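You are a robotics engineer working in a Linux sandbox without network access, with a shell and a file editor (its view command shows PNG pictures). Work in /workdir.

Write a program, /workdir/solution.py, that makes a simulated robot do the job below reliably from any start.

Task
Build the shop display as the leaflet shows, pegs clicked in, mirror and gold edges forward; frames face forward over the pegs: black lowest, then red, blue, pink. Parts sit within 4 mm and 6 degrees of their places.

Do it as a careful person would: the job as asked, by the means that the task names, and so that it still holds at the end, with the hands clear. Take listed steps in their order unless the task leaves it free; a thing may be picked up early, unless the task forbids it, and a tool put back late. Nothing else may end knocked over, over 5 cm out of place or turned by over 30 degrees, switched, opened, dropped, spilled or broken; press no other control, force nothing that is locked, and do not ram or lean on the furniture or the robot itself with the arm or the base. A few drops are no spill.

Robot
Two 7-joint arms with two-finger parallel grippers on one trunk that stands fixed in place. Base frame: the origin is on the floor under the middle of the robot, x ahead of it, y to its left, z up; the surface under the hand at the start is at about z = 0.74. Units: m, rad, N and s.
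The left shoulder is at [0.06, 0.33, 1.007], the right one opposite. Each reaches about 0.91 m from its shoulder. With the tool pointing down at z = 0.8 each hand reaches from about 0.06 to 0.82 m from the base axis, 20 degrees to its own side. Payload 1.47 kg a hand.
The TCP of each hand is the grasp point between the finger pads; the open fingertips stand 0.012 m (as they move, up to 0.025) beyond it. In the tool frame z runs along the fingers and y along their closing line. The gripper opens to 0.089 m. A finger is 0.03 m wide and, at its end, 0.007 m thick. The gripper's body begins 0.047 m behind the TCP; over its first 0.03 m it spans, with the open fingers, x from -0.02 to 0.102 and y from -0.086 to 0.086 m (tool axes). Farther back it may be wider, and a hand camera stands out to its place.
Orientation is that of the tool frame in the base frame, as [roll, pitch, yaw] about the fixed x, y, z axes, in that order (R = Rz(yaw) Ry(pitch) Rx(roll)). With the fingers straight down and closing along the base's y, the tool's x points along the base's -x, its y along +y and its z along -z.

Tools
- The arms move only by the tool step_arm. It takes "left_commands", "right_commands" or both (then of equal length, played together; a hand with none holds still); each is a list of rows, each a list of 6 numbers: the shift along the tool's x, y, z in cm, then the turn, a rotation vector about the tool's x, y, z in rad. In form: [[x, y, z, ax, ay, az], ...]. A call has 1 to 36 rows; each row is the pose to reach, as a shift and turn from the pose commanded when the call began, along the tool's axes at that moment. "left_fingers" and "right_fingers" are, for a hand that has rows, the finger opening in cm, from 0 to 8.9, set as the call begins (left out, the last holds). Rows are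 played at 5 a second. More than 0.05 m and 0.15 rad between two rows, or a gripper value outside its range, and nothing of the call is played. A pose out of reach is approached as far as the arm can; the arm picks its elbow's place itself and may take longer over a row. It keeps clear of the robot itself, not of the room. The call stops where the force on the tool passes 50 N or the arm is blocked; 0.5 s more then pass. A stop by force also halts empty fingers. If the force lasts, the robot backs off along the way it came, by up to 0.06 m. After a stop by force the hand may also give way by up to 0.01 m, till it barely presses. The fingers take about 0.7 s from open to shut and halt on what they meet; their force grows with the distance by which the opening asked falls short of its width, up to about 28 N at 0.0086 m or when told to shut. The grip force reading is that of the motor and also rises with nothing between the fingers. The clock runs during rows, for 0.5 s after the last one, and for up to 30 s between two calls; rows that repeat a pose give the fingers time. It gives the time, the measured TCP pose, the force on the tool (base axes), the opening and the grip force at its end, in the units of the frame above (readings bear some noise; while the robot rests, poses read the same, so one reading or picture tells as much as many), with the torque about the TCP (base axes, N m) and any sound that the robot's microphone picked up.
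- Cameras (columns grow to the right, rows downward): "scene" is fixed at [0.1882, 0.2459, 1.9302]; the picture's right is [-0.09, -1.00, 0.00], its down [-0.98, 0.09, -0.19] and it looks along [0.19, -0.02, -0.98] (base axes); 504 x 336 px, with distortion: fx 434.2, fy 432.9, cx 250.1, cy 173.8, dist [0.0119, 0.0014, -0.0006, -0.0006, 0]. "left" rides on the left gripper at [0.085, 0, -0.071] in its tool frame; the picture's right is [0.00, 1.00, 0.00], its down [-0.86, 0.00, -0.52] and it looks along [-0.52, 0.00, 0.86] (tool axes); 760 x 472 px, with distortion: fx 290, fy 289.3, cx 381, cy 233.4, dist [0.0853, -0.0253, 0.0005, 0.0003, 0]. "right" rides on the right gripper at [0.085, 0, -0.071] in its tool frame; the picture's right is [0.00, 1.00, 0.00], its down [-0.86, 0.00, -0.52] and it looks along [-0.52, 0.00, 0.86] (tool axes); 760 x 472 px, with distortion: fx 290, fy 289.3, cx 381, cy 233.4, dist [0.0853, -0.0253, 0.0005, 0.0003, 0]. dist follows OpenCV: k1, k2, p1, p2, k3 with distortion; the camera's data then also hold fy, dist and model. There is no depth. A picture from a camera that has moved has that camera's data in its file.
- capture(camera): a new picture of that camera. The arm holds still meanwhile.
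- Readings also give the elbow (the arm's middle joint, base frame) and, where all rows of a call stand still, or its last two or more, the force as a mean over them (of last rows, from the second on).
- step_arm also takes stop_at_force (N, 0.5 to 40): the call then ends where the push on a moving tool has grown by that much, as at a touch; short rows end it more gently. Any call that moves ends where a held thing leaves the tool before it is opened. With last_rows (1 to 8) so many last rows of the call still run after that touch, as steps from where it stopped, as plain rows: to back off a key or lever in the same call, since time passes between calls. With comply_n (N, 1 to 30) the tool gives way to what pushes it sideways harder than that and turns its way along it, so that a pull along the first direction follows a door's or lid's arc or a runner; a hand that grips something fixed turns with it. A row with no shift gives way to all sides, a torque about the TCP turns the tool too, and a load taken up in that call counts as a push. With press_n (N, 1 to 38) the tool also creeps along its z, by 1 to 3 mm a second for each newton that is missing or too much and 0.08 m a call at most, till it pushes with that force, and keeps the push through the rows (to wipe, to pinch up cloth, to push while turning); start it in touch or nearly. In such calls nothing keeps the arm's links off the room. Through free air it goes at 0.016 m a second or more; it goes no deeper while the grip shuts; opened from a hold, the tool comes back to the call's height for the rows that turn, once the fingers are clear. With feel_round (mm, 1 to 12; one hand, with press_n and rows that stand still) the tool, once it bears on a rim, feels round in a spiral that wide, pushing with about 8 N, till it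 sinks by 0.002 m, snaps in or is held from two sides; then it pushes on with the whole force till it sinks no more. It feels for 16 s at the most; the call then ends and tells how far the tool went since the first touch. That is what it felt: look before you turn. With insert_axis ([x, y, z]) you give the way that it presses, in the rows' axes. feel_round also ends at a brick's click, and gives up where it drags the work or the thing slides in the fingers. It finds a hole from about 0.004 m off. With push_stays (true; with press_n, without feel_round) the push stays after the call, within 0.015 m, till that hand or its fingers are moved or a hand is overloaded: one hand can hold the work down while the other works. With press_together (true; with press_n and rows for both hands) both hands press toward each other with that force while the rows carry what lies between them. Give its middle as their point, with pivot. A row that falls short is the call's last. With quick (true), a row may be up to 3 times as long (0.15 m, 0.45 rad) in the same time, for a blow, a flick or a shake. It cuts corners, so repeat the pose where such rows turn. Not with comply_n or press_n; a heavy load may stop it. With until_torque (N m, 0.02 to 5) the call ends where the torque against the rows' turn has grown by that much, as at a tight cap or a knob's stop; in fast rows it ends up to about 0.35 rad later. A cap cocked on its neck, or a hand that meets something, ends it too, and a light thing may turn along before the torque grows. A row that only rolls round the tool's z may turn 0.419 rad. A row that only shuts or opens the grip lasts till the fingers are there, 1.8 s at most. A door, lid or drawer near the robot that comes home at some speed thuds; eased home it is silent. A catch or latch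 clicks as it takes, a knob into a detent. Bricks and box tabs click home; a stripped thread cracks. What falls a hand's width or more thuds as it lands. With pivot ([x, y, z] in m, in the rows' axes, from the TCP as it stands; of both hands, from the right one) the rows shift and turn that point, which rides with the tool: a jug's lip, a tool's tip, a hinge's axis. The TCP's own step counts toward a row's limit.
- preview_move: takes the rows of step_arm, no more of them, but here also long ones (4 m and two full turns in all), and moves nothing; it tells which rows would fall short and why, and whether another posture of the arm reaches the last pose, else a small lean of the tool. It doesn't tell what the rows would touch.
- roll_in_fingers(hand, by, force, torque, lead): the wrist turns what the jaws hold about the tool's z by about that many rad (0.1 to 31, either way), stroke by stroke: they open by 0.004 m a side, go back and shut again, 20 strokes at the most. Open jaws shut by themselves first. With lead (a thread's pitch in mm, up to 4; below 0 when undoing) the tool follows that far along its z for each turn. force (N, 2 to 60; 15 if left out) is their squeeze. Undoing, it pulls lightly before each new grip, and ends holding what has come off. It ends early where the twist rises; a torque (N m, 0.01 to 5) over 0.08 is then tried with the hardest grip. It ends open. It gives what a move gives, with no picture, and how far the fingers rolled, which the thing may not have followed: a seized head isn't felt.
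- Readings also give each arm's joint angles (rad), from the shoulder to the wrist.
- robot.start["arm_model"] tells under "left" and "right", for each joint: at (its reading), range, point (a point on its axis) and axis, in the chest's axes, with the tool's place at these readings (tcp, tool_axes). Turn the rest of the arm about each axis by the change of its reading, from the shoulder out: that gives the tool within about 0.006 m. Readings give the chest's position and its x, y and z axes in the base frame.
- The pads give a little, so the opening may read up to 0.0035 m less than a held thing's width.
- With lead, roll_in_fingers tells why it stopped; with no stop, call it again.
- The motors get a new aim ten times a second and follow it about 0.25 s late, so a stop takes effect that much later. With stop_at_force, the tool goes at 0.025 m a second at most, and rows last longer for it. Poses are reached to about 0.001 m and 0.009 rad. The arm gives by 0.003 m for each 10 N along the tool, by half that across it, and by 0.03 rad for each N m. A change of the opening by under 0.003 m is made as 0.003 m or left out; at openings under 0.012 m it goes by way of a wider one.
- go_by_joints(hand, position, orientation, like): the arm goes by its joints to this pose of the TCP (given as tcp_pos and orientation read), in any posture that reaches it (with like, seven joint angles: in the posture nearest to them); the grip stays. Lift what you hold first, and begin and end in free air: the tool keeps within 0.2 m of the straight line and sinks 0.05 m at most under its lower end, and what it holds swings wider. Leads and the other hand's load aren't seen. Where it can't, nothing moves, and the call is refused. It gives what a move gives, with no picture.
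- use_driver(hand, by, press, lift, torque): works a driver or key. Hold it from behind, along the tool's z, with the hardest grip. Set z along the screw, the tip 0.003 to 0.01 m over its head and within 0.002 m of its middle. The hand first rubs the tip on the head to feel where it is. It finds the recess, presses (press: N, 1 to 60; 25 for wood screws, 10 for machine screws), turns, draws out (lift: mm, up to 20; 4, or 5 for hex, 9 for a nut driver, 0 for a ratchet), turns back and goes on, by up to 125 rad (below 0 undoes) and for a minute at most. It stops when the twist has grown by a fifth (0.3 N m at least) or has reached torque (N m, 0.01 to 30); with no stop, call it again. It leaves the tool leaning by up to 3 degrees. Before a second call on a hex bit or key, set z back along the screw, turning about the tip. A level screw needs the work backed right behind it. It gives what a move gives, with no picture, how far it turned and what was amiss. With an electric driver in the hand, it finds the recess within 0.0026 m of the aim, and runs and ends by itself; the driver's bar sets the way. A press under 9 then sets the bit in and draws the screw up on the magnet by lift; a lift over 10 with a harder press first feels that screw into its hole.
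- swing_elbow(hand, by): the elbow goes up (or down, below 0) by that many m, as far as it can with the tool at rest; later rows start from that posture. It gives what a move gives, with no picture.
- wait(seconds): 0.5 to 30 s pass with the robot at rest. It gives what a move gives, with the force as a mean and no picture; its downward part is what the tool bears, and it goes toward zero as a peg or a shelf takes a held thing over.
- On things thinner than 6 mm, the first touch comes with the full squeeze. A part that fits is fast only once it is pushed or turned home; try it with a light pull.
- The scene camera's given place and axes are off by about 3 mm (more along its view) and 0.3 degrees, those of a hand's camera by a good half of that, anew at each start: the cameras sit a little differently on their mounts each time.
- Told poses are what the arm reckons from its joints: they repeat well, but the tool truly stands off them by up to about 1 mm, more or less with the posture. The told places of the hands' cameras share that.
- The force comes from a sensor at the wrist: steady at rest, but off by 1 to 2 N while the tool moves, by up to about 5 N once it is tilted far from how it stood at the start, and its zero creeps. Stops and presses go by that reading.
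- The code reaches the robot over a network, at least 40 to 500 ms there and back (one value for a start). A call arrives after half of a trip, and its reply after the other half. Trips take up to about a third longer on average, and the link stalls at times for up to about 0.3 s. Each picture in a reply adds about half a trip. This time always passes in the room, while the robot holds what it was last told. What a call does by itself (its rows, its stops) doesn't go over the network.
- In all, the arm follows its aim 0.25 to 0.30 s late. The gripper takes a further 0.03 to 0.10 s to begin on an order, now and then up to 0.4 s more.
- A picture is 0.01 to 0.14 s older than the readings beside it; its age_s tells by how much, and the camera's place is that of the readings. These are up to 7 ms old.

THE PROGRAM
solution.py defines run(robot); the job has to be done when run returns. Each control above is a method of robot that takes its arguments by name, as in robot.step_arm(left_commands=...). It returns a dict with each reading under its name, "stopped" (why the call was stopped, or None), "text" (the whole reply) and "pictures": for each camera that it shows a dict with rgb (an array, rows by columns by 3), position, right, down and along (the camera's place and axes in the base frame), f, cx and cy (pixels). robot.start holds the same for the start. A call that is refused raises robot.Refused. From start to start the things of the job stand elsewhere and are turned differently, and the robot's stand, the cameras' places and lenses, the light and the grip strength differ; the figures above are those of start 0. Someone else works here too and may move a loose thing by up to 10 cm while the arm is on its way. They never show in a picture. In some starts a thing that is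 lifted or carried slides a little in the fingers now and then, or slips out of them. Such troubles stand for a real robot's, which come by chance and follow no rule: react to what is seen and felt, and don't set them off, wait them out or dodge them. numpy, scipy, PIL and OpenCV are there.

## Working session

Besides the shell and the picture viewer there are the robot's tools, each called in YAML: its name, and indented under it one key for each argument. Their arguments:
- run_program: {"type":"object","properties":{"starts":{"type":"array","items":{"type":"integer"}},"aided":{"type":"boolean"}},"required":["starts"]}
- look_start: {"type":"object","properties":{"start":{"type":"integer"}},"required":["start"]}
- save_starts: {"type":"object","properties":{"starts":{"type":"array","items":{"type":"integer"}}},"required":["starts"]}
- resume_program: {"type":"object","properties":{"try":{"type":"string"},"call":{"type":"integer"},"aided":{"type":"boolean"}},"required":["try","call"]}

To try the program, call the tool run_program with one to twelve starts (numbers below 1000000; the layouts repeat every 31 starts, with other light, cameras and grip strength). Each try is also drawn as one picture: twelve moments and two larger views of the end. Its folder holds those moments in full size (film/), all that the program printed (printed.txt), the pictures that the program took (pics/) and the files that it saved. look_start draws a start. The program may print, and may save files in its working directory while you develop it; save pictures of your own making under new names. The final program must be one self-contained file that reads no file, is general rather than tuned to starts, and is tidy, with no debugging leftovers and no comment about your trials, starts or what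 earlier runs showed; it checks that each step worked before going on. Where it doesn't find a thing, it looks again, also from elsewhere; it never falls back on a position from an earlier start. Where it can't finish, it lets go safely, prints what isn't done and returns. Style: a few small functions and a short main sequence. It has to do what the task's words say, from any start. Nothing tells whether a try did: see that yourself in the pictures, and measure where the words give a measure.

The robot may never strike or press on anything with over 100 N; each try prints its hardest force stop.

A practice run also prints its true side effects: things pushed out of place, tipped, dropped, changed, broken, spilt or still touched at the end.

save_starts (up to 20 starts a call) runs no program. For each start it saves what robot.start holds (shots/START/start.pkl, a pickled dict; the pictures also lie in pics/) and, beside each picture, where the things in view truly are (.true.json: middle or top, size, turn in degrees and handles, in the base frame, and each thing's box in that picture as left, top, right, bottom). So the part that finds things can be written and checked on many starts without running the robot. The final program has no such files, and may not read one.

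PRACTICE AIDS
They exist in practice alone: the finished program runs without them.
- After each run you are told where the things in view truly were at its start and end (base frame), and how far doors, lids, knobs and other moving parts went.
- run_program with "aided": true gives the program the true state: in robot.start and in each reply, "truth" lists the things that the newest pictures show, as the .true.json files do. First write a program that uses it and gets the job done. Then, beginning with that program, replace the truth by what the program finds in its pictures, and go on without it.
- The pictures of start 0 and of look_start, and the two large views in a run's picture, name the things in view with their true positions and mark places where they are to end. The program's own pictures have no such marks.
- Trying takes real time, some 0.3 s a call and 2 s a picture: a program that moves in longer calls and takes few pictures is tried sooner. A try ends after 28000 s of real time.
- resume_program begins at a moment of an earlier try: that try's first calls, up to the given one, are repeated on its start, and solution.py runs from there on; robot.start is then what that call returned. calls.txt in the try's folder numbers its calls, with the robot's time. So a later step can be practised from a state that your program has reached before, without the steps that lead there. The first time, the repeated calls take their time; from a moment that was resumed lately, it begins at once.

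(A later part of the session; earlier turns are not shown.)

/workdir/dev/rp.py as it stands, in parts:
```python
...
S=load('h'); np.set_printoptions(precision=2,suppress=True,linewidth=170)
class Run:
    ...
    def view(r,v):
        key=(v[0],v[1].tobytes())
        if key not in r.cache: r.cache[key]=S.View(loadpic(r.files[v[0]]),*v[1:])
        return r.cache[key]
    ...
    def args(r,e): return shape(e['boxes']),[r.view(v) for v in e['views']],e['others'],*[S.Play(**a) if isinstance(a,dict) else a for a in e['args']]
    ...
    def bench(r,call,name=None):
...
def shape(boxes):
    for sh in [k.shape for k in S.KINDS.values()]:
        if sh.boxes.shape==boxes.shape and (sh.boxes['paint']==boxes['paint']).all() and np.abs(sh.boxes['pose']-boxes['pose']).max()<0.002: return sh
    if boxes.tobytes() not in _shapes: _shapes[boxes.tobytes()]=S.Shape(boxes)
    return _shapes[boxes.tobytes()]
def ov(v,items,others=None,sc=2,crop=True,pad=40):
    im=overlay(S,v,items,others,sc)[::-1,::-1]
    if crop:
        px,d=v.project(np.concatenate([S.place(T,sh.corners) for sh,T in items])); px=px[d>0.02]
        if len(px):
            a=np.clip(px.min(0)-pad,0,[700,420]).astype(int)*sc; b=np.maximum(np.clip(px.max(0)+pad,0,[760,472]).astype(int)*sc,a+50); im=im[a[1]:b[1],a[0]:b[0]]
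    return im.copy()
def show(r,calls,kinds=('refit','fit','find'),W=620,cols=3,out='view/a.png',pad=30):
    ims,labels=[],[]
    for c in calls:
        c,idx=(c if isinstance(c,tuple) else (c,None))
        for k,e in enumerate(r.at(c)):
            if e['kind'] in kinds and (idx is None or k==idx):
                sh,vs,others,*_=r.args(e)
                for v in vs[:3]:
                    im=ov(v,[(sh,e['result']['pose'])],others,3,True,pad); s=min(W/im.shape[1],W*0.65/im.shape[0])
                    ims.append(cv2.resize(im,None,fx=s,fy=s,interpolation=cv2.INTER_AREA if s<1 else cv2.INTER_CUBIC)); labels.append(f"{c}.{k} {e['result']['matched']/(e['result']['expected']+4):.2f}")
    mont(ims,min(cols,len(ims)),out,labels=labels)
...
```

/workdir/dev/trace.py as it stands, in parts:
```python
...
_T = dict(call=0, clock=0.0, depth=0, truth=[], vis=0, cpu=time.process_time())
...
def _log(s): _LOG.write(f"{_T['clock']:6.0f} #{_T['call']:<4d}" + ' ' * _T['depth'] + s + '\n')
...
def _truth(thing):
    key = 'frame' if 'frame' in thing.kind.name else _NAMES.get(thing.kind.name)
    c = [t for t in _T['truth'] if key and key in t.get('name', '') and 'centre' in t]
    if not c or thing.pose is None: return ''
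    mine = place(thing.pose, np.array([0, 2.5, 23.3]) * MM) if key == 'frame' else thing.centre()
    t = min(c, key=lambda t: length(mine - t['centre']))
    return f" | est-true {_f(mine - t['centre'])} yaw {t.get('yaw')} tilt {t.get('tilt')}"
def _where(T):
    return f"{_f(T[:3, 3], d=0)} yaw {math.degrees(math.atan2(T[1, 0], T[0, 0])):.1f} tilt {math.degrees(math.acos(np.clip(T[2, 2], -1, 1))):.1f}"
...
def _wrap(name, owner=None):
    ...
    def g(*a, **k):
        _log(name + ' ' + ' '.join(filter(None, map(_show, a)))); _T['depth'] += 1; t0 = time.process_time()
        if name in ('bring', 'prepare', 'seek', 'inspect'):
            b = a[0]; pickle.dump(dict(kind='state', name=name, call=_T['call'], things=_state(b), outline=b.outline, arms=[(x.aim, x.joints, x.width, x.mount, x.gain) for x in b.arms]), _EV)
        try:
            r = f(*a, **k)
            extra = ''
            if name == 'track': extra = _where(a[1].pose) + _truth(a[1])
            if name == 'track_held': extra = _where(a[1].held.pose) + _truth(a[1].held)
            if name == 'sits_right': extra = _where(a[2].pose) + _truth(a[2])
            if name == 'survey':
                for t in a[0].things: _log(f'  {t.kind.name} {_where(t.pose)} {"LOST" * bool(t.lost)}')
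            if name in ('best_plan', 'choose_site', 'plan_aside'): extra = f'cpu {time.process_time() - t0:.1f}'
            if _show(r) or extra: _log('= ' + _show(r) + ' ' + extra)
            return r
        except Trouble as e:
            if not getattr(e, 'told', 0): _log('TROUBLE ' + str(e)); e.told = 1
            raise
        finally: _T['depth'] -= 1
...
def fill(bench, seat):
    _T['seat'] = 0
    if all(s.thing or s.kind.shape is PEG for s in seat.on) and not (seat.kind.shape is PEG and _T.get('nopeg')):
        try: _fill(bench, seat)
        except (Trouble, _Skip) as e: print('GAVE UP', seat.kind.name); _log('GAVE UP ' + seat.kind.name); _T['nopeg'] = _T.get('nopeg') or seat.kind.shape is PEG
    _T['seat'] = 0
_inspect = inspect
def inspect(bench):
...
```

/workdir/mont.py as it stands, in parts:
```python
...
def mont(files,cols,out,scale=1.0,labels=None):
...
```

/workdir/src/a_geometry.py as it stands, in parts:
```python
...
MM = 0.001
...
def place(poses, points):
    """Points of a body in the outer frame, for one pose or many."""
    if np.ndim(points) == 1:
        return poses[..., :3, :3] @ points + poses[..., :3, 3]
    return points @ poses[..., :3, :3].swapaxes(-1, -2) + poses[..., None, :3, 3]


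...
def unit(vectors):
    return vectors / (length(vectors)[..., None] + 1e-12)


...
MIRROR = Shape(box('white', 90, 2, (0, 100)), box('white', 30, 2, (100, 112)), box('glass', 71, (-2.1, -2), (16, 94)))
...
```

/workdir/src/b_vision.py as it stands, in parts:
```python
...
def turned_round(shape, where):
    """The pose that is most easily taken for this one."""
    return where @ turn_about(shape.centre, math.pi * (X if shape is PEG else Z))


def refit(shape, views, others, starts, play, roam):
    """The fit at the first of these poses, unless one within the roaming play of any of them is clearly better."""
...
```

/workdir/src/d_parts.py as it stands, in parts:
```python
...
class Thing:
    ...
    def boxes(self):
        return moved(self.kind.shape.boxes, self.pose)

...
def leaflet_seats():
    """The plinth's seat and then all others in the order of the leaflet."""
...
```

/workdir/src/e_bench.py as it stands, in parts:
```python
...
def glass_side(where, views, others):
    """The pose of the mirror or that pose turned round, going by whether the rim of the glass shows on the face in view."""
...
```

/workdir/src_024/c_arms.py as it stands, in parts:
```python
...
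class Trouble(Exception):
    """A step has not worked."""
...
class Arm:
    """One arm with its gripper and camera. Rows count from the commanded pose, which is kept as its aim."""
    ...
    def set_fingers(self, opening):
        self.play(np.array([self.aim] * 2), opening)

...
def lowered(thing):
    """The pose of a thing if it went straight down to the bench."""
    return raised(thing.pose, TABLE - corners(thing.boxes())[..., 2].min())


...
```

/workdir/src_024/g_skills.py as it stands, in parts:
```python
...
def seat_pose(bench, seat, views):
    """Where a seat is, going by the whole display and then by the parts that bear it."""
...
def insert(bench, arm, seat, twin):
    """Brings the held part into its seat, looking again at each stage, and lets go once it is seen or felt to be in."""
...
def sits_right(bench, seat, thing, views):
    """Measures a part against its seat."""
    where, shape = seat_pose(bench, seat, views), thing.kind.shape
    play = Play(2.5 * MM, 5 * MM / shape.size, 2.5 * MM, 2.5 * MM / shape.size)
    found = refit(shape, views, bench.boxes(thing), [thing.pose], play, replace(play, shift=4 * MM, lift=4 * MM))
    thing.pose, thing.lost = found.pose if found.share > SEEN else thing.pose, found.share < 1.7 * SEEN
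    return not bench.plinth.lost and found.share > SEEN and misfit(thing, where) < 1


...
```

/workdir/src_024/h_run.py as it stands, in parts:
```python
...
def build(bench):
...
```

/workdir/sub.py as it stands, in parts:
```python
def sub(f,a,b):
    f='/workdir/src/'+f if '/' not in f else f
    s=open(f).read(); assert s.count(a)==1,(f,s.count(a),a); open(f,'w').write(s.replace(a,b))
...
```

```bash
cd /workdir && cat dev/build.sh; cat dev/dry.py | head -60
```

```text
#!/bin/bash
# build.sh [limit]  -> dev build ; build.sh final -> final build
cd /workdir
if [ "$1" = final ]; then cat src/*.py > solution.py; else
{ cat src/*.py; echo; echo "_LIMIT = ${1:-2500}"; echo "_WRAP = '$(cat dev/wrap.txt)'"; cat dev/trace.py; } > solution.py; fi
python -m py_compile solution.py && wc -l solution.py
# dry run: exact kinematics, perception that confirms what is believed
import sys; sys.path.insert(0,'/workdir'); sys.path.insert(0,'/workdir/dev')
L=list(map(int,sys.argv[1:])); sys.argv=['x']; from off import *; import traceback,re
from scipy.spatial.transform import Rotation
class Mock:
    Refused=KeyError
    def __init__(m,B): m.B=B; m.t=0; m.pics=0; m.next_width=None; m.state={a.side:[a.aim.copy(),a.joints.copy(),0.089] for a in B.arms}; m.bear=False
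    def reply(m,text=''):
        r=dict(stopped=None,text=text)
        for s,(T,q,w) in m.state.items(): r.update({s+'_tcp_pos':T[:3,3],s+'_orientation':Rotation.from_matrix(T[:3,:3]).as_euler('xyz'),s+'_joint angles':q,s+'_gripper_width':w,s+'_force':np.zeros(3),s+'_moment':np.zeros(3)})
        return r
    def go_by_joints(m,hand,position,orientation,like): m.state[hand][1]=np.array(like); m.t+=3; LOG.append('go'); return m.reply()
    def step_arm(m,**k):
        text=''
        for a in m.B.arms:
            rows=k.get(a.side+'_commands')
            if rows is None: continue
            st=m.state[a.side]; rows=np.array(rows); P=st[0]@S.pose(rows[:,:3]/100,rows[:,3:]); assert len(rows)<=36
            d,an=S.offset(np.r_[st[0][None],P[:-1]],P); assert d.max()<0.0501 and an.max()<0.1501,(d.max(),an.max())
            Q=a.chain.track(st[1],P); bad=((Q<a.chain.low-0.15-[0,0,0,.4,0,0,.07])|(Q>a.chain.high+0.15+np.eye(7)[6]*.07)).any(1)|(S.offset(a.chain.forward(Q)[0],P)[0]>0.003)
            n=bad.argmax() if bad.any() else len(P)
            if bad.any(): text='out of reach'; LOG.append('REACH'+str(Q[n].round(2))+f'{n}/{len(P)} {S.offset(a.chain.forward(Q)[0],P)[0][n]*1000:.0f}mm '+'>'.join(f.name for f in traceback.extract_stack()[-7:-2]))
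            if n: st[0],st[1]=P[n-1],Q[n-1]
            m.t+=n*0.2+0.8
            f=k.get(a.side+'_fingers')
            if f is not None: st[2]=f/100 if f>0 else m.next_width if m.next_width else st[2] if a.held else 0
        return m.reply(text)
def bear(arm,force,rounds): arm.robot.t+=1.6; arm.clicks+=force>15
S.Arm.bear=bear
LOG=[]
fh=S.find_hole
def find_hole(arm,kind,home,along): S.touch_down(arm,home,0.0075); arm.robot.t+=4; return True
S.find_hole=find_hole
ci=S.click_in
def click_in(arm,top): ci(arm,top); return True
S.click_in=click_in
import warnings; warnings.simplefilter('ignore')
S.measure=lambda bench,thing,guess,views:S.Fit(guess,90,100)
rt=S.Arm.route
def route(arm,goal,obs):
    r=rt(arm,goal,obs)
    if r is None: LOG.append('noroute')
    return r
S.Arm.route=route
def note(name):
    f=getattr(S,name)
    def g(*a):
        t=[x for x in a if isinstance(x,(S.Thing,S.Seat))]; LOG.append(dict(set_aside='ASIDE:',unblock='UNBLOCK:',draw_display='DRAW',put_down='put',hand_over='H',insert='',seek='SEEK:',draw_shelf='DRAG:')[name]+(t[0].kind.name[:3] if t else ''))
        if name=='draw_display': B=a[0]; LOG[-1]+=str(((B.site-B.plinth.pose)[:2,3]*1000).round())+f'{np.degrees(S.turn_of(B.site@S.inverse(B.plinth.pose))[2]):.0f}'
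        return f(*a)
    setattr(S,name,g)
for n in 'set_aside unblock draw_display put_down hand_over insert draw_shelf'.split(): note(n)
co=S.close_on
def close_on(arm,thing,grasp):
    arm.robot.next_width=grasp['width']
    try: co(arm,thing,grasp)
    finally: arm.robot.next_width=None
S.close_on=close_on
def look(B,arm): arm.robot.pics+=1; return types.SimpleNamespace(camera=arm.pose@arm.mount)
S.Bench.look=look; S.overview=lambda B:[]; S.survey=lambda B,v:None
```

```bash
cd /workdir && export OMP_NUM_THREADS=1 && cat > /tmp/e1.py <<'EOF'
import sys; sys.path.insert(0,'/workdir')
from sub import *
f='src/g_skills.py'
sub(f,"""    where, shape = seat_pose(bench, seat, views), thing.kind.shape
""","""    where, shape, others = seat_pose(bench, seat, views), thing.kind.shape, bench.boxes(thing)
""")
sub(f,"""    found = refit(shape, views, bench.boxes(thing), [thing.pose], play, replace(play, shift=4 * MM, lift=4 * MM))
    thing.pose, thing.lost =""","""    found = refit(shape, views, others, [thing.pose], play, replace(play, shift=4 * MM, lift=4 * MM))
    if shape is MIRROR:
        found.pose = glass_side(found.pose, views, others)
    thing.pose, thing.lost =""")
f='dev/trace.py'
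sub(f,"            if name == 'survey':","            if name in ('measure', 'search_round'): extra = f'{r.share:.2f} ' + _where(r.pose) + _truth(Thing(a[1].kind, r.pose))\n            if name == 'survey':")
sub(f,"    _T['seat'] = 0\n    if all(s.thing","    _T['seat'] = 0; _T['index'] = bench.seats.index(seat)\n    if _ONLY and _T['index'] not in _ONLY: return\n    if all(s.thing")
sub(f,"_inspect = inspect","""_follow, _DICE = Arm.follow, np.random.default_rng()
def _dropping(arm, path, opening):
    if arm.held and _T.get('index') in _DROPS and len(path) > 7 and arm.held.kind is leaflet_seats()[_T['index']].kind:
        _DROPS.remove(_T['index']); _follow(arm, path[:max(2, int(len(path) * _DICE.uniform(0.1, 0.95)))], opening)
        _log('FORCED DROP ' + _where(arm.held.pose)); thing, arm.held = arm.held, None; arm.set_fingers(arm.width + 0.02); arm.robot.wait(seconds=1)
        thing.fallen, thing.lost, thing.pose = True, True, lowered(thing); arm.set_fingers(0.03)
        raise Trouble(f'the {thing.kind.name} slipped out of the fingers')
    return _follow(arm, path, opening)
Arm.follow = _dropping
_inspect = inspect""")
sub('dev/build.sh','echo "_LIMIT = ${1:-2500}";','echo "_LIMIT, _ONLY, _DROPS = ${1:-2500}, [$2], [$3]";')
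EOF
python /tmp/e1.py; python - <<'EOF'
import sys; sys.path.insert(0,'/workdir/dev')
from rp import *
for name in '024_0 024_2 024_3 024_4 024_7 024_13 024_15 024_20 024_30'.split():
    r=Run(name); out=[]
    for e in r.ev:
        if e['kind']=='refit' and e['names']=='mirror':
            T=e['result']['pose']; t=[t for t in e['truth'] if 'mirror panel' in t.get('name','')]
            if max(abs(S.unit(vv[1][:3,3]-S.place(T,S.MIRROR.centre))@T[:3,1]) for vv in e['views'])>0.3 and t:
                vs=[r.view(v) for v in e['views']]; res=[]
                for P in (T,S.turned_round(S.MIRROR,T)):
                    R=S.glass_side(P,vs,e['others']); res.append('ok' if abs((np.degrees(np.arctan2(R[1,0],R[0,0]))-t[0]['yaw']+180)%360-180)<90 else 'same' if R is P else 'WRONG')
                out.append(f"{e['call']}:{'/'.join(res)}")
    print(name,*out)
EOF
dev/build.sh 1100 1,2,11,12,13 1,11,12,13
```

```text
024_0 339:ok/ok
024_2 22:ok/same 330:ok/ok
024_3 335:ok/ok 357:ok/ok 374:ok/ok
024_4 362:ok/ok 368:ok/ok
024_7 494:ok/ok
024_13 246:ok/ok 363:ok/ok
024_15 238:ok/same 316:ok/ok
024_20 370:ok/ok 376:ok/ok
024_30 217:ok/same 319:ok/ok
2158 solution.py
```

run_program:
  starts: [1,6,9,17,22,25]
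  aided: true

```text
start 1: the program ran to its end; ended at 538 s after 215 calls; force stops 0; side effects: none; picture: runs/025_start1/film.png
truly, at the start (base frame, m): display plinth middle [0.479, 0.133, 0.75], turned -95.0 degrees; stepped side panel middle [0.608, 0.356, 0.819], turned 6.0 degrees; stepped side panel middle [0.613, 0.308, 0.819], turned 6.0 degrees; display shelf middle [0.463, 0.567, 0.754], turned -103.0 degrees; display frame middle [0.521, -0.322, 0.763], turned -173.0 degrees; display shelf middle [0.539, 0.55, 0.754], turned -103.0 degrees; display frame middle [0.38, -0.242, 0.763], turned -85.0 degrees; display shelf middle [0.616, 0.533, 0.754], turned -103.0 degrees; display frame middle [0.65, -0.215, 0.763], turned -79.0 degrees; display shelf middle [0.692, 0.516, 0.754], turned -103.0 degrees; display frame middle [0.432, -0.194, 0.763], turned -91.0 degrees; mirror panel middle [0.595, -0.004, 0.8], turned 0.0 degrees; header sign middle [0.716, 0.16, 0.76], turned -146.0 degrees; name plate middle [0.595, -0.076, 0.763], turned 0.0 degrees; nose peg middle [0.556, -0.161, 0.746], turned 142.0 degrees; nose peg middle [0.499, -0.117, 0.746], turned 2.0 degrees
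truly, at the end (base frame, m): display plinth middle [0.479, 0.133, 0.75], turned -95.0 degrees; stepped side panel middle [0.481, 0.057, 0.823], turned -5.0 degrees; stepped side panel middle [0.495, 0.21, 0.823], turned -5.0 degrees; display shelf middle [0.463, 0.567, 0.754], turned -103.0 degrees; display frame middle [0.521, -0.322, 0.763], turned -173.0 degrees; display shelf middle [0.539, 0.55, 0.754], turned -103.0 degrees; display frame middle [0.38, -0.242, 0.763], turned -85.0 degrees; display shelf middle [0.616, 0.533, 0.754], turned -103.0 degrees; display frame middle [0.621, -0.225, 0.747], turned -107.0 degrees; display shelf middle [0.692, 0.516, 0.754], turned -103.0 degrees; display frame middle [0.432, -0.194, 0.763], turned -91.0 degrees; mirror panel middle [0.565, 0.004, 0.791], turned -5.0 degrees; header sign middle [0.716, 0.16, 0.76], turned -146.0 degrees; name plate middle [0.363, 0.144, 0.767], turned 85.0 degrees; nose peg middle [0.561, -0.156, 0.747], turned 52.0 degrees; nose peg middle [0.499, -0.117, 0.746], turned 2.0 degrees
truly, parts that move: left temple turns from 8 (shut) to 90 (open) degrees: 8 at the start, 8 to 8 on the way, 8 at the end; left temple turns from 8 (shut) to 90 (open) degrees: 8 at the start, 8 to 8 on the way, 8 at the end; right temple turns from 0 (shut) to 90 (open) degrees: -0 at the start, -0 to -0 on the way, -0 at the end; left temple turns from 8 (shut) to 90 (open) degrees: 8 at the start, 8 to 8 on the way, 8 at the end
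the side panel slipped out of the fingers
the side panel slipped out of the fingers
the mirror slipped out of the fingers
the mirror is not where it was
the hands can not get at the mirror
the hands can not get at the mirror
the hands can not get at the mirror
GAVE UP mirror
the name plate slipped out of the fingers
not done: shelf, shelf, shelf, shelf, peg, peg, peg, peg, mirror, header, black frame, red frame, blue frame, pink frame
clock 538 calls 215 cpu 108

start 6: the program ran to its end; ended at 421 s after 165 calls; force stops 0; side effects: none; picture: runs/025_start6/film.png
truly, at the start (base frame, m): display plinth middle [0.413, 0.2, 0.75], turned -90.0 degrees; stepped side panel middle [0.441, 0.393, 0.819], turned -9.0 degrees; stepped side panel middle [0.433, 0.346, 0.819], turned -9.0 degrees; display shelf middle [0.325, 0.578, 0.754], turned -99.0 degrees; display frame middle [0.427, -0.15, 0.763], turned 81.0 degrees; display shelf middle [0.402, 0.565, 0.754], turned -99.0 degrees; display frame middle [0.215, -0.109, 0.763], turned -96.0 degrees; display shelf middle [0.479, 0.553, 0.754], turned -99.0 degrees; display frame middle [0.517, -0.16, 0.763], turned -81.0 degrees; display shelf middle [0.556, 0.54, 0.754], turned -99.0 degrees; display frame middle [0.278, -0.149, 0.763], turned -109.0 degrees; mirror panel middle [0.469, 0.053, 0.8], turned -4.0 degrees; header sign middle [0.466, 0.017, 0.766], turned -4.0 degrees; name plate middle [0.464, -0.019, 0.763], turned -4.0 degrees; nose peg middle [0.342, -0.249, 0.746], turned 117.0 degrees; nose peg middle [0.24, 0.274, 0.746], turned 63.0 degrees
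truly, at the end (base frame, m): display plinth middle [0.413, 0.2, 0.75], turned -90.0 degrees; stepped side panel middle [0.422, 0.278, 0.823], turned 0.0 degrees; stepped side panel middle [0.422, 0.122, 0.823], turned 0.0 degrees; display shelf middle [0.325, 0.578, 0.754], turned -99.0 degrees; display frame middle [0.427, -0.15, 0.763], turned 81.0 degrees; display shelf middle [0.402, 0.565, 0.754], turned -99.0 degrees; display frame middle [0.215, -0.109, 0.763], turned -96.0 degrees; display shelf middle [0.479, 0.553, 0.754], turned -99.0 degrees; display frame middle [0.517, -0.16, 0.763], turned -81.0 degrees; display shelf middle [0.556, 0.54, 0.754], turned -99.0 degrees; display frame middle [0.278, -0.149, 0.763], turned -109.0 degrees; mirror panel middle [0.704, 0.042, 0.742], turned 161.0 degrees; header sign middle [0.466, 0.017, 0.766], turned -4.0 degrees; name plate middle [0.253, 0.189, 0.742], turned 99.0 degrees; nose peg middle [0.342, -0.249, 0.746], turned 117.0 degrees; nose peg middle [0.24, 0.274, 0.746], turned 63.0 degrees
the side panel slipped out of the fingers
the mirror slipped out of the fingers
the hands can not get at the mirror
the hands can not get at the mirror
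the hands can not get at the mirror
GAVE UP mirror
the name plate slipped out of the fingers
the hands can not get at the name plate
the hands can not get at the name plate
the hands can not get at the name plate
GAVE UP name plate
not done: shelf, shelf, shelf, shelf, peg, peg, peg, peg, mirror, header, name plate, black frame, red frame, blue frame, pink frame
clock 421 calls 165 cpu 87

start 9: the program ran to its end; ended at 428 s after 159 calls; force stops 0; side effects: none; picture: runs/025_start9/film.png
truly, at the start (base frame, m): display plinth middle [0.502, 0.213, 0.75], turned -90.0 degrees; stepped side panel middle [0.587, 0.424, 0.819], turned 0.0 degrees; stepped side panel middle [0.587, 0.376, 0.819], turned 0.0 degrees; display shelf middle [0.366, 0.57, 0.754], turned -85.0 degrees; display frame middle [0.54, -0.188, 0.763], turned -73.0 degrees; display shelf middle [0.444, 0.577, 0.754], turned -85.0 degrees; display frame middle [0.362, -0.163, 0.763], turned -126.0 degrees; display shelf middle [0.522, 0.583, 0.754], turned -85.0 degrees; display frame middle [0.65, -0.191, 0.763], turned -117.0 degrees; display shelf middle [0.599, 0.59, 0.754], turned -85.0 degrees; display frame middle [0.438, -0.17, 0.763], turned -85.0 degrees; mirror panel middle [0.527, 0.036, 0.8], turned -2.0 degrees; header sign middle [0.75, -0.084, 0.76], turned 55.0 degrees; name plate middle [0.524, -0.036, 0.763], turned -2.0 degrees; nose peg middle [0.308, 0.095, 0.746], turned -95.0 degrees; nose peg middle [0.338, 0.15, 0.746], turned -23.0 degrees
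truly, at the end (base frame, m): display plinth middle [0.502, 0.213, 0.75], turned -90.0 degrees; stepped side panel middle [0.511, 0.135, 0.823], turned 0.0 degrees; stepped side panel middle [0.511, 0.291, 0.823], turned 0.0 degrees; display shelf middle [0.366, 0.57, 0.754], turned -85.0 degrees; display frame middle [0.54, -0.188, 0.763], turned -73.0 degrees; display shelf middle [0.444, 0.577, 0.754], turned -85.0 degrees; display frame middle [0.362, -0.163, 0.763], turned -126.0 degrees; display shelf middle [0.522, 0.584, 0.754], turned -86.0 degrees; display frame middle [0.65, -0.191, 0.763], turned -117.0 degrees; display shelf middle [0.6, 0.59, 0.754], turned -86.0 degrees; display frame middle [0.438, -0.17, 0.763], turned -85.0 degrees; mirror panel middle [0.687, 0.239, 0.755], turned 30.0 degrees; header sign middle [0.75, -0.084, 0.76], turned 55.0 degrees; name plate middle [0.386, 0.213, 0.767], turned 90.0 degrees; nose peg middle [0.308, 0.095, 0.746], turned -95.0 degrees; nose peg middle [0.338, 0.15, 0.746], turned -23.0 degrees
the side panel slipped out of the fingers
the mirror slipped out of the fingers
the hands can not get at the mirror
the hands can not get at the mirror
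the hands can not get at the mirror
GAVE UP mirror
the name plate slipped out of the fingers
not done: shelf, shelf, shelf, shelf, peg, peg, peg, peg, mirror, header, black frame, red frame, blue frame, pink frame
clock 428 calls 159 cpu 62

start 17: the program ran to its end; ended at 417 s after 167 calls; force stops 0; side effects: none; picture: runs/025_start17/film.png
truly, at the start (base frame, m): display plinth middle [0.463, 0.15, 0.75], turned -90.0 degrees; stepped side panel middle [0.508, 0.347, 0.819], turned -1.0 degrees; stepped side panel middle [0.507, 0.299, 0.819], turned -1.0 degrees; display shelf middle [0.408, 0.556, 0.754], turned -108.0 degrees; display frame middle [0.689, -0.204, 0.763], turned 81.0 degrees; display shelf middle [0.482, 0.532, 0.754], turned -108.0 degrees; display frame middle [0.437, -0.248, 0.763], turned -89.0 degrees; display shelf middle [0.557, 0.508, 0.754], turned -108.0 degrees; display frame middle [0.56, -0.235, 0.763], turned -116.0 degrees; display shelf middle [0.631, 0.484, 0.754], turned -108.0 degrees; display frame middle [0.389, -0.192, 0.763], turned -89.0 degrees; mirror panel middle [0.516, 0.012, 0.8], turned 1.0 degrees; header sign middle [0.722, 0.022, 0.76], turned -80.0 degrees; name plate middle [0.518, -0.06, 0.763], turned 1.0 degrees; nose peg middle [0.295, 0.097, 0.746], turned -176.0 degrees; nose peg middle [0.351, -0.139, 0.746], turned 61.0 degrees
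truly, at the end (base frame, m): display plinth middle [0.463, 0.15, 0.75], turned -90.0 degrees; stepped side panel middle [0.472, 0.228, 0.823], turned 0.0 degrees; stepped side panel middle [0.472, 0.072, 0.823], turned 0.0 degrees; display shelf middle [0.408, 0.556, 0.754], turned -108.0 degrees; display frame middle [0.689, -0.204, 0.763], turned 81.0 degrees; display shelf middle [0.482, 0.532, 0.754], turned -108.0 degrees; display frame middle [0.437, -0.248, 0.763], turned -89.0 degrees; display shelf middle [0.557, 0.508, 0.754], turned -108.0 degrees; display frame middle [0.56, -0.235, 0.763], turned -116.0 degrees; display shelf middle [0.631, 0.484, 0.754], turned -108.0 degrees; display frame middle [0.389, -0.192, 0.763], turned -89.0 degrees; mirror panel middle [0.611, 0.174, 0.759], turned 46.0 degrees; header sign middle [0.722, 0.022, 0.76], turned -80.0 degrees; name plate middle [0.347, 0.15, 0.767], turned 90.0 degrees; nose peg middle [0.295, 0.097, 0.746], turned -176.0 degrees; nose peg middle [0.351, -0.139, 0.746], turned 61.0 degrees
the side panel slipped out of the fingers
the mirror slipped out of the fingers
the hands can not get at the mirror
the hands can not get at the mirror
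the hands can not get at the mirror
GAVE UP mirror
the name plate slipped out of the fingers
the name plate does not sit right
not done: shelf, shelf, shelf, shelf, peg, peg, peg, peg, mirror, header, black frame, red frame, blue frame, pink frame
clock 417 calls 167 cpu 76

start 22: the program ran to its end; ended at 312 s after 119 calls; force stops 0; side effects: none; picture: runs/025_start22/film.png
truly, at the start (base frame, m): display plinth middle [0.455, 0.128, 0.75], turned 89.0 degrees; stepped side panel middle [0.524, 0.362, 0.819], turned -6.0 degrees; stepped side panel middle [0.519, 0.314, 0.819], turned -6.0 degrees; display shelf middle [0.43, 0.562, 0.754], turned -101.0 degrees; display frame middle [0.687, -0.216, 0.763], turned -126.0 degrees; display shelf middle [0.507, 0.547, 0.754], turned -101.0 degrees; display frame middle [0.357, -0.184, 0.763], turned -117.0 degrees; display shelf middle [0.583, 0.532, 0.754], turned -101.0 degrees; display frame middle [0.613, -0.223, 0.763], turned -86.0 degrees; display shelf middle [0.66, 0.517, 0.754], turned -101.0 degrees; display frame middle [0.458, -0.217, 0.763], turned -114.0 degrees; mirror panel middle [0.545, -0.004, 0.8], turned 0.0 degrees; header sign middle [0.697, -0.054, 0.76], turned 91.0 degrees; name plate middle [0.545, -0.076, 0.763], turned 0.0 degrees; nose peg middle [0.505, 0.264, 0.746], turned 4.0 degrees; nose peg middle [0.528, -0.166, 0.746], turned 21.0 degrees
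truly, at the end (base frame, m): display plinth middle [0.455, 0.128, 0.75], turned 89.0 degrees; stepped side panel middle [0.444, 0.05, 0.823], turned 179.0 degrees; stepped side panel middle [0.448, 0.206, 0.823], turned 179.0 degrees; display shelf middle [0.43, 0.562, 0.754], turned -101.0 degrees; display frame middle [0.687, -0.216, 0.763], turned -126.0 degrees; display shelf middle [0.507, 0.547, 0.754], turned -101.0 degrees; display frame middle [0.357, -0.184, 0.763], turned -117.0 degrees; display shelf middle [0.583, 0.532, 0.754], turned -101.0 degrees; display frame middle [0.613, -0.223, 0.763], turned -86.0 degrees; display shelf middle [0.66, 0.517, 0.754], turned -101.0 degrees; display frame middle [0.458, -0.217, 0.763], turned -114.0 degrees; mirror panel middle [0.522, -0.036, 0.774], turned 10.0 degrees; header sign middle [0.697, -0.054, 0.76], turned 91.0 degrees; name plate middle [0.545, -0.077, 0.763], turned 0.0 degrees; nose peg middle [0.498, 0.29, 0.747], turned 174.0 degrees; nose peg middle [0.528, -0.166, 0.746], turned 21.0 degrees
the side panel slipped out of the fingers
the mirror slipped out of the fingers
the hands can not get at the mirror
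the hands can not get at the mirror
the hands can not get at the mirror
GAVE UP mirror
there is no way to put the mirror aside
there is no way to put the mirror aside
there is no way to put the mirror aside
GAVE UP name plate
not done: shelf, shelf, shelf, shelf, peg, peg, peg, peg, mirror, header, name plate, black frame, red frame, blue frame, pink frame
clock 312 calls 119 cpu 55

start 25: the program ran to its end; ended at 554 s after 214 calls; force stops 0; side effects: none; picture: runs/025_start25/film.png
truly, at the start (base frame, m): display plinth middle [0.563, 0.25, 0.75], turned -90.0 degrees; stepped side panel middle [0.631, 0.453, 0.819], turned 4.0 degrees; stepped side panel middle [0.634, 0.405, 0.819], turned 4.0 degrees; display shelf middle [0.39, 0.61, 0.754], turned -88.0 degrees; display frame middle [0.761, -0.011, 0.763], turned 11.0 degrees; display shelf middle [0.468, 0.612, 0.754], turned -88.0 degrees; display frame middle [0.412, -0.122, 0.763], turned -85.0 degrees; display shelf middle [0.546, 0.615, 0.754], turned -88.0 degrees; display frame middle [0.718, -0.114, 0.763], turned -105.0 degrees; display shelf middle [0.624, 0.617, 0.754], turned -88.0 degrees; display frame middle [0.492, -0.091, 0.763], turned -111.0 degrees; mirror panel middle [0.572, 0.11, 0.8], turned 2.0 degrees; header sign middle [0.78, 0.171, 0.76], turned 141.0 degrees; name plate middle [0.574, 0.038, 0.763], turned 2.0 degrees; nose peg middle [0.398, 0.255, 0.746], turned 23.0 degrees; nose peg middle [0.474, -0.202, 0.746], turned -78.0 degrees
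truly, at the end (base frame, m): display plinth middle [0.563, 0.25, 0.75], turned -90.0 degrees; stepped side panel middle [0.572, 0.172, 0.823], turned 0.0 degrees; stepped side panel middle [0.572, 0.328, 0.823], turned 0.0 degrees; display shelf middle [0.39, 0.61, 0.754], turned -88.0 degrees; display shelf middle [0.468, 0.612, 0.754], turned -88.0 degrees; display frame middle [0.412, -0.122, 0.763], turned -85.0 degrees; display shelf middle [0.546, 0.615, 0.754], turned -88.0 degrees; display shelf middle [0.624, 0.617, 0.754], turned -88.0 degrees; display frame middle [0.492, -0.091, 0.763], turned -111.0 degrees; mirror panel middle [0.672, 0.25, 0.92], turned -90.0 degrees; header sign middle [0.806, 0.258, 0.746], turned -69.0 degrees; name plate middle [0.447, 0.25, 0.767], turned 90.0 degrees; nose peg middle [0.398, 0.255, 0.746], turned 23.0 degrees; nose peg middle [0.398, 0.212, 0.746], turned -49.0 degrees; shelf rest middle [0.507, 0.613, 0.746], turned -88.0 degrees; steel test ball middle [0.437, 0.441, 0.752], turned -61.0 degrees
the side panel slipped out of the fingers
the mirror slipped out of the fingers
the header slipped out of the fingers
the hands can not get at the header
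the hands can not get at the header
the hands can not get at the header
GAVE UP header
the name plate slipped out of the fingers
not done: shelf, shelf, shelf, shelf, peg, peg, peg, peg, header, black frame, red frame, blue frame, pink frame
clock 553 calls 214 cpu 81
```

```bash
cd /workdir && export OMP_NUM_THREADS=1 && for s in 1 6 9 17 22 25; do echo "== $s"; grep -E "FORCED|TROUBLE|best_plan|= plan|measure|= [01]\.[0-9]+ .*est-true|GAVE" runs/025_start$s/log.txt | grep -vE "best_plan|measure " | sed -E 's/ +/ /g; s/ x\([^)]*\)//g' | cut -c1-190 | uniq | awk '!/plan inf/' | head -44; done > /tmp/o.txt; grep -E "==|FORCED|est-true|GAVE" /tmp/o.txt | cut -c1-150; cat > /tmp/sm.py <<'EOF'
import sys; sys.path.insert(0,'/workdir/dev')
from rp import *
ims=[];labels=[]
for a in sys.argv[1:]:
    name,kind=a.split(':'); r=Run(name)
    E=[e for e in r.ev if e['kind']=='refit' and e['names']==kind.replace('_',' ') and len(e['views'])==2]; last=E[-1]['call']; e=[x for x in E if x['call']==last][0]
    sh,vs,others,*_=r.args(e)
    for v in vs:
        im=ov(v,[(sh,e['result']['pose'])],others,2,True,45); s=min(440/im.shape[1],300/im.shape[0]); ims.append(cv2.resize(im,None,fx=s,fy=s,interpolation=cv2.INTER_AREA)); labels.append(f'{name} {last}')
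mont(ims,4,'view/a.png',labels=labels)
EOF
python /tmp/sm.py 025_1:mirror 025_6:mirror 025_9:mirror 025_17:mirror 025_22:mirror 025_25:header 025_6:name_plate
```

```text
== 1
 67 #27 FORCED DROP (649 322 978) yaw -92.7 tilt 2.3
 370 #151 FORCED DROP (555 -2 923) yaw -24.5 tilt 2.7
 440 #176 GAVE UP mirror
 463 #184 FORCED DROP (403 127 904) yaw 75.6 tilt 0.1
== 6
 64 #26 FORCED DROP (426 137 786) yaw -90.7 tilt 0.5
 255 #105 FORCED DROP (505 110 935) yaw -30.5 tilt 4.4
 362 #144 GAVE UP mirror
 386 #153 FORCED DROP (300 202 859) yaw 89.9 tilt 0.4
 414 #164 GAVE UP name plate
== 9
 71 #25 FORCED DROP (647 435 943) yaw -95.0 tilt 0.9
 288 #109 FORCED DROP (595 164 930) yaw -67.7 tilt 0.0
 315 #120 GAVE UP mirror
 340 #129 FORCED DROP (522 -22 826) yaw -6.3 tilt 0.1
== 17
 64 #25 FORCED DROP (502 198 809) yaw -92.0 tilt 1.7
 200 #81 FORCED DROP (557 98 931) yaw -56.8 tilt 0.3
 230 #92 GAVE UP mirror
 251 #101 FORCED DROP (467 30 878) yaw -28.9 tilt 0.2
== 22
 72 #27 FORCED DROP (523 207 962) yaw 52.1 tilt 25.7
 275 #107 FORCED DROP (484 33 880) yaw 28.1 tilt 3.7
 304 #118 GAVE UP mirror
 304 #118 GAVE UP name plate
== 25
 64 #25 FORCED DROP (650 451 878) yaw -92.1 tilt 1.1
 234 #98 FORCED DROP (582 106 874) yaw -6.1 tilt 0.2
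 429 #167 FORCED DROP (674 249 1020) yaw -91.6 tilt 0.8
 455 #178 GAVE UP header
 474 #185 FORCED DROP (495 223 856) yaw -72.1 tilt 2.6
```

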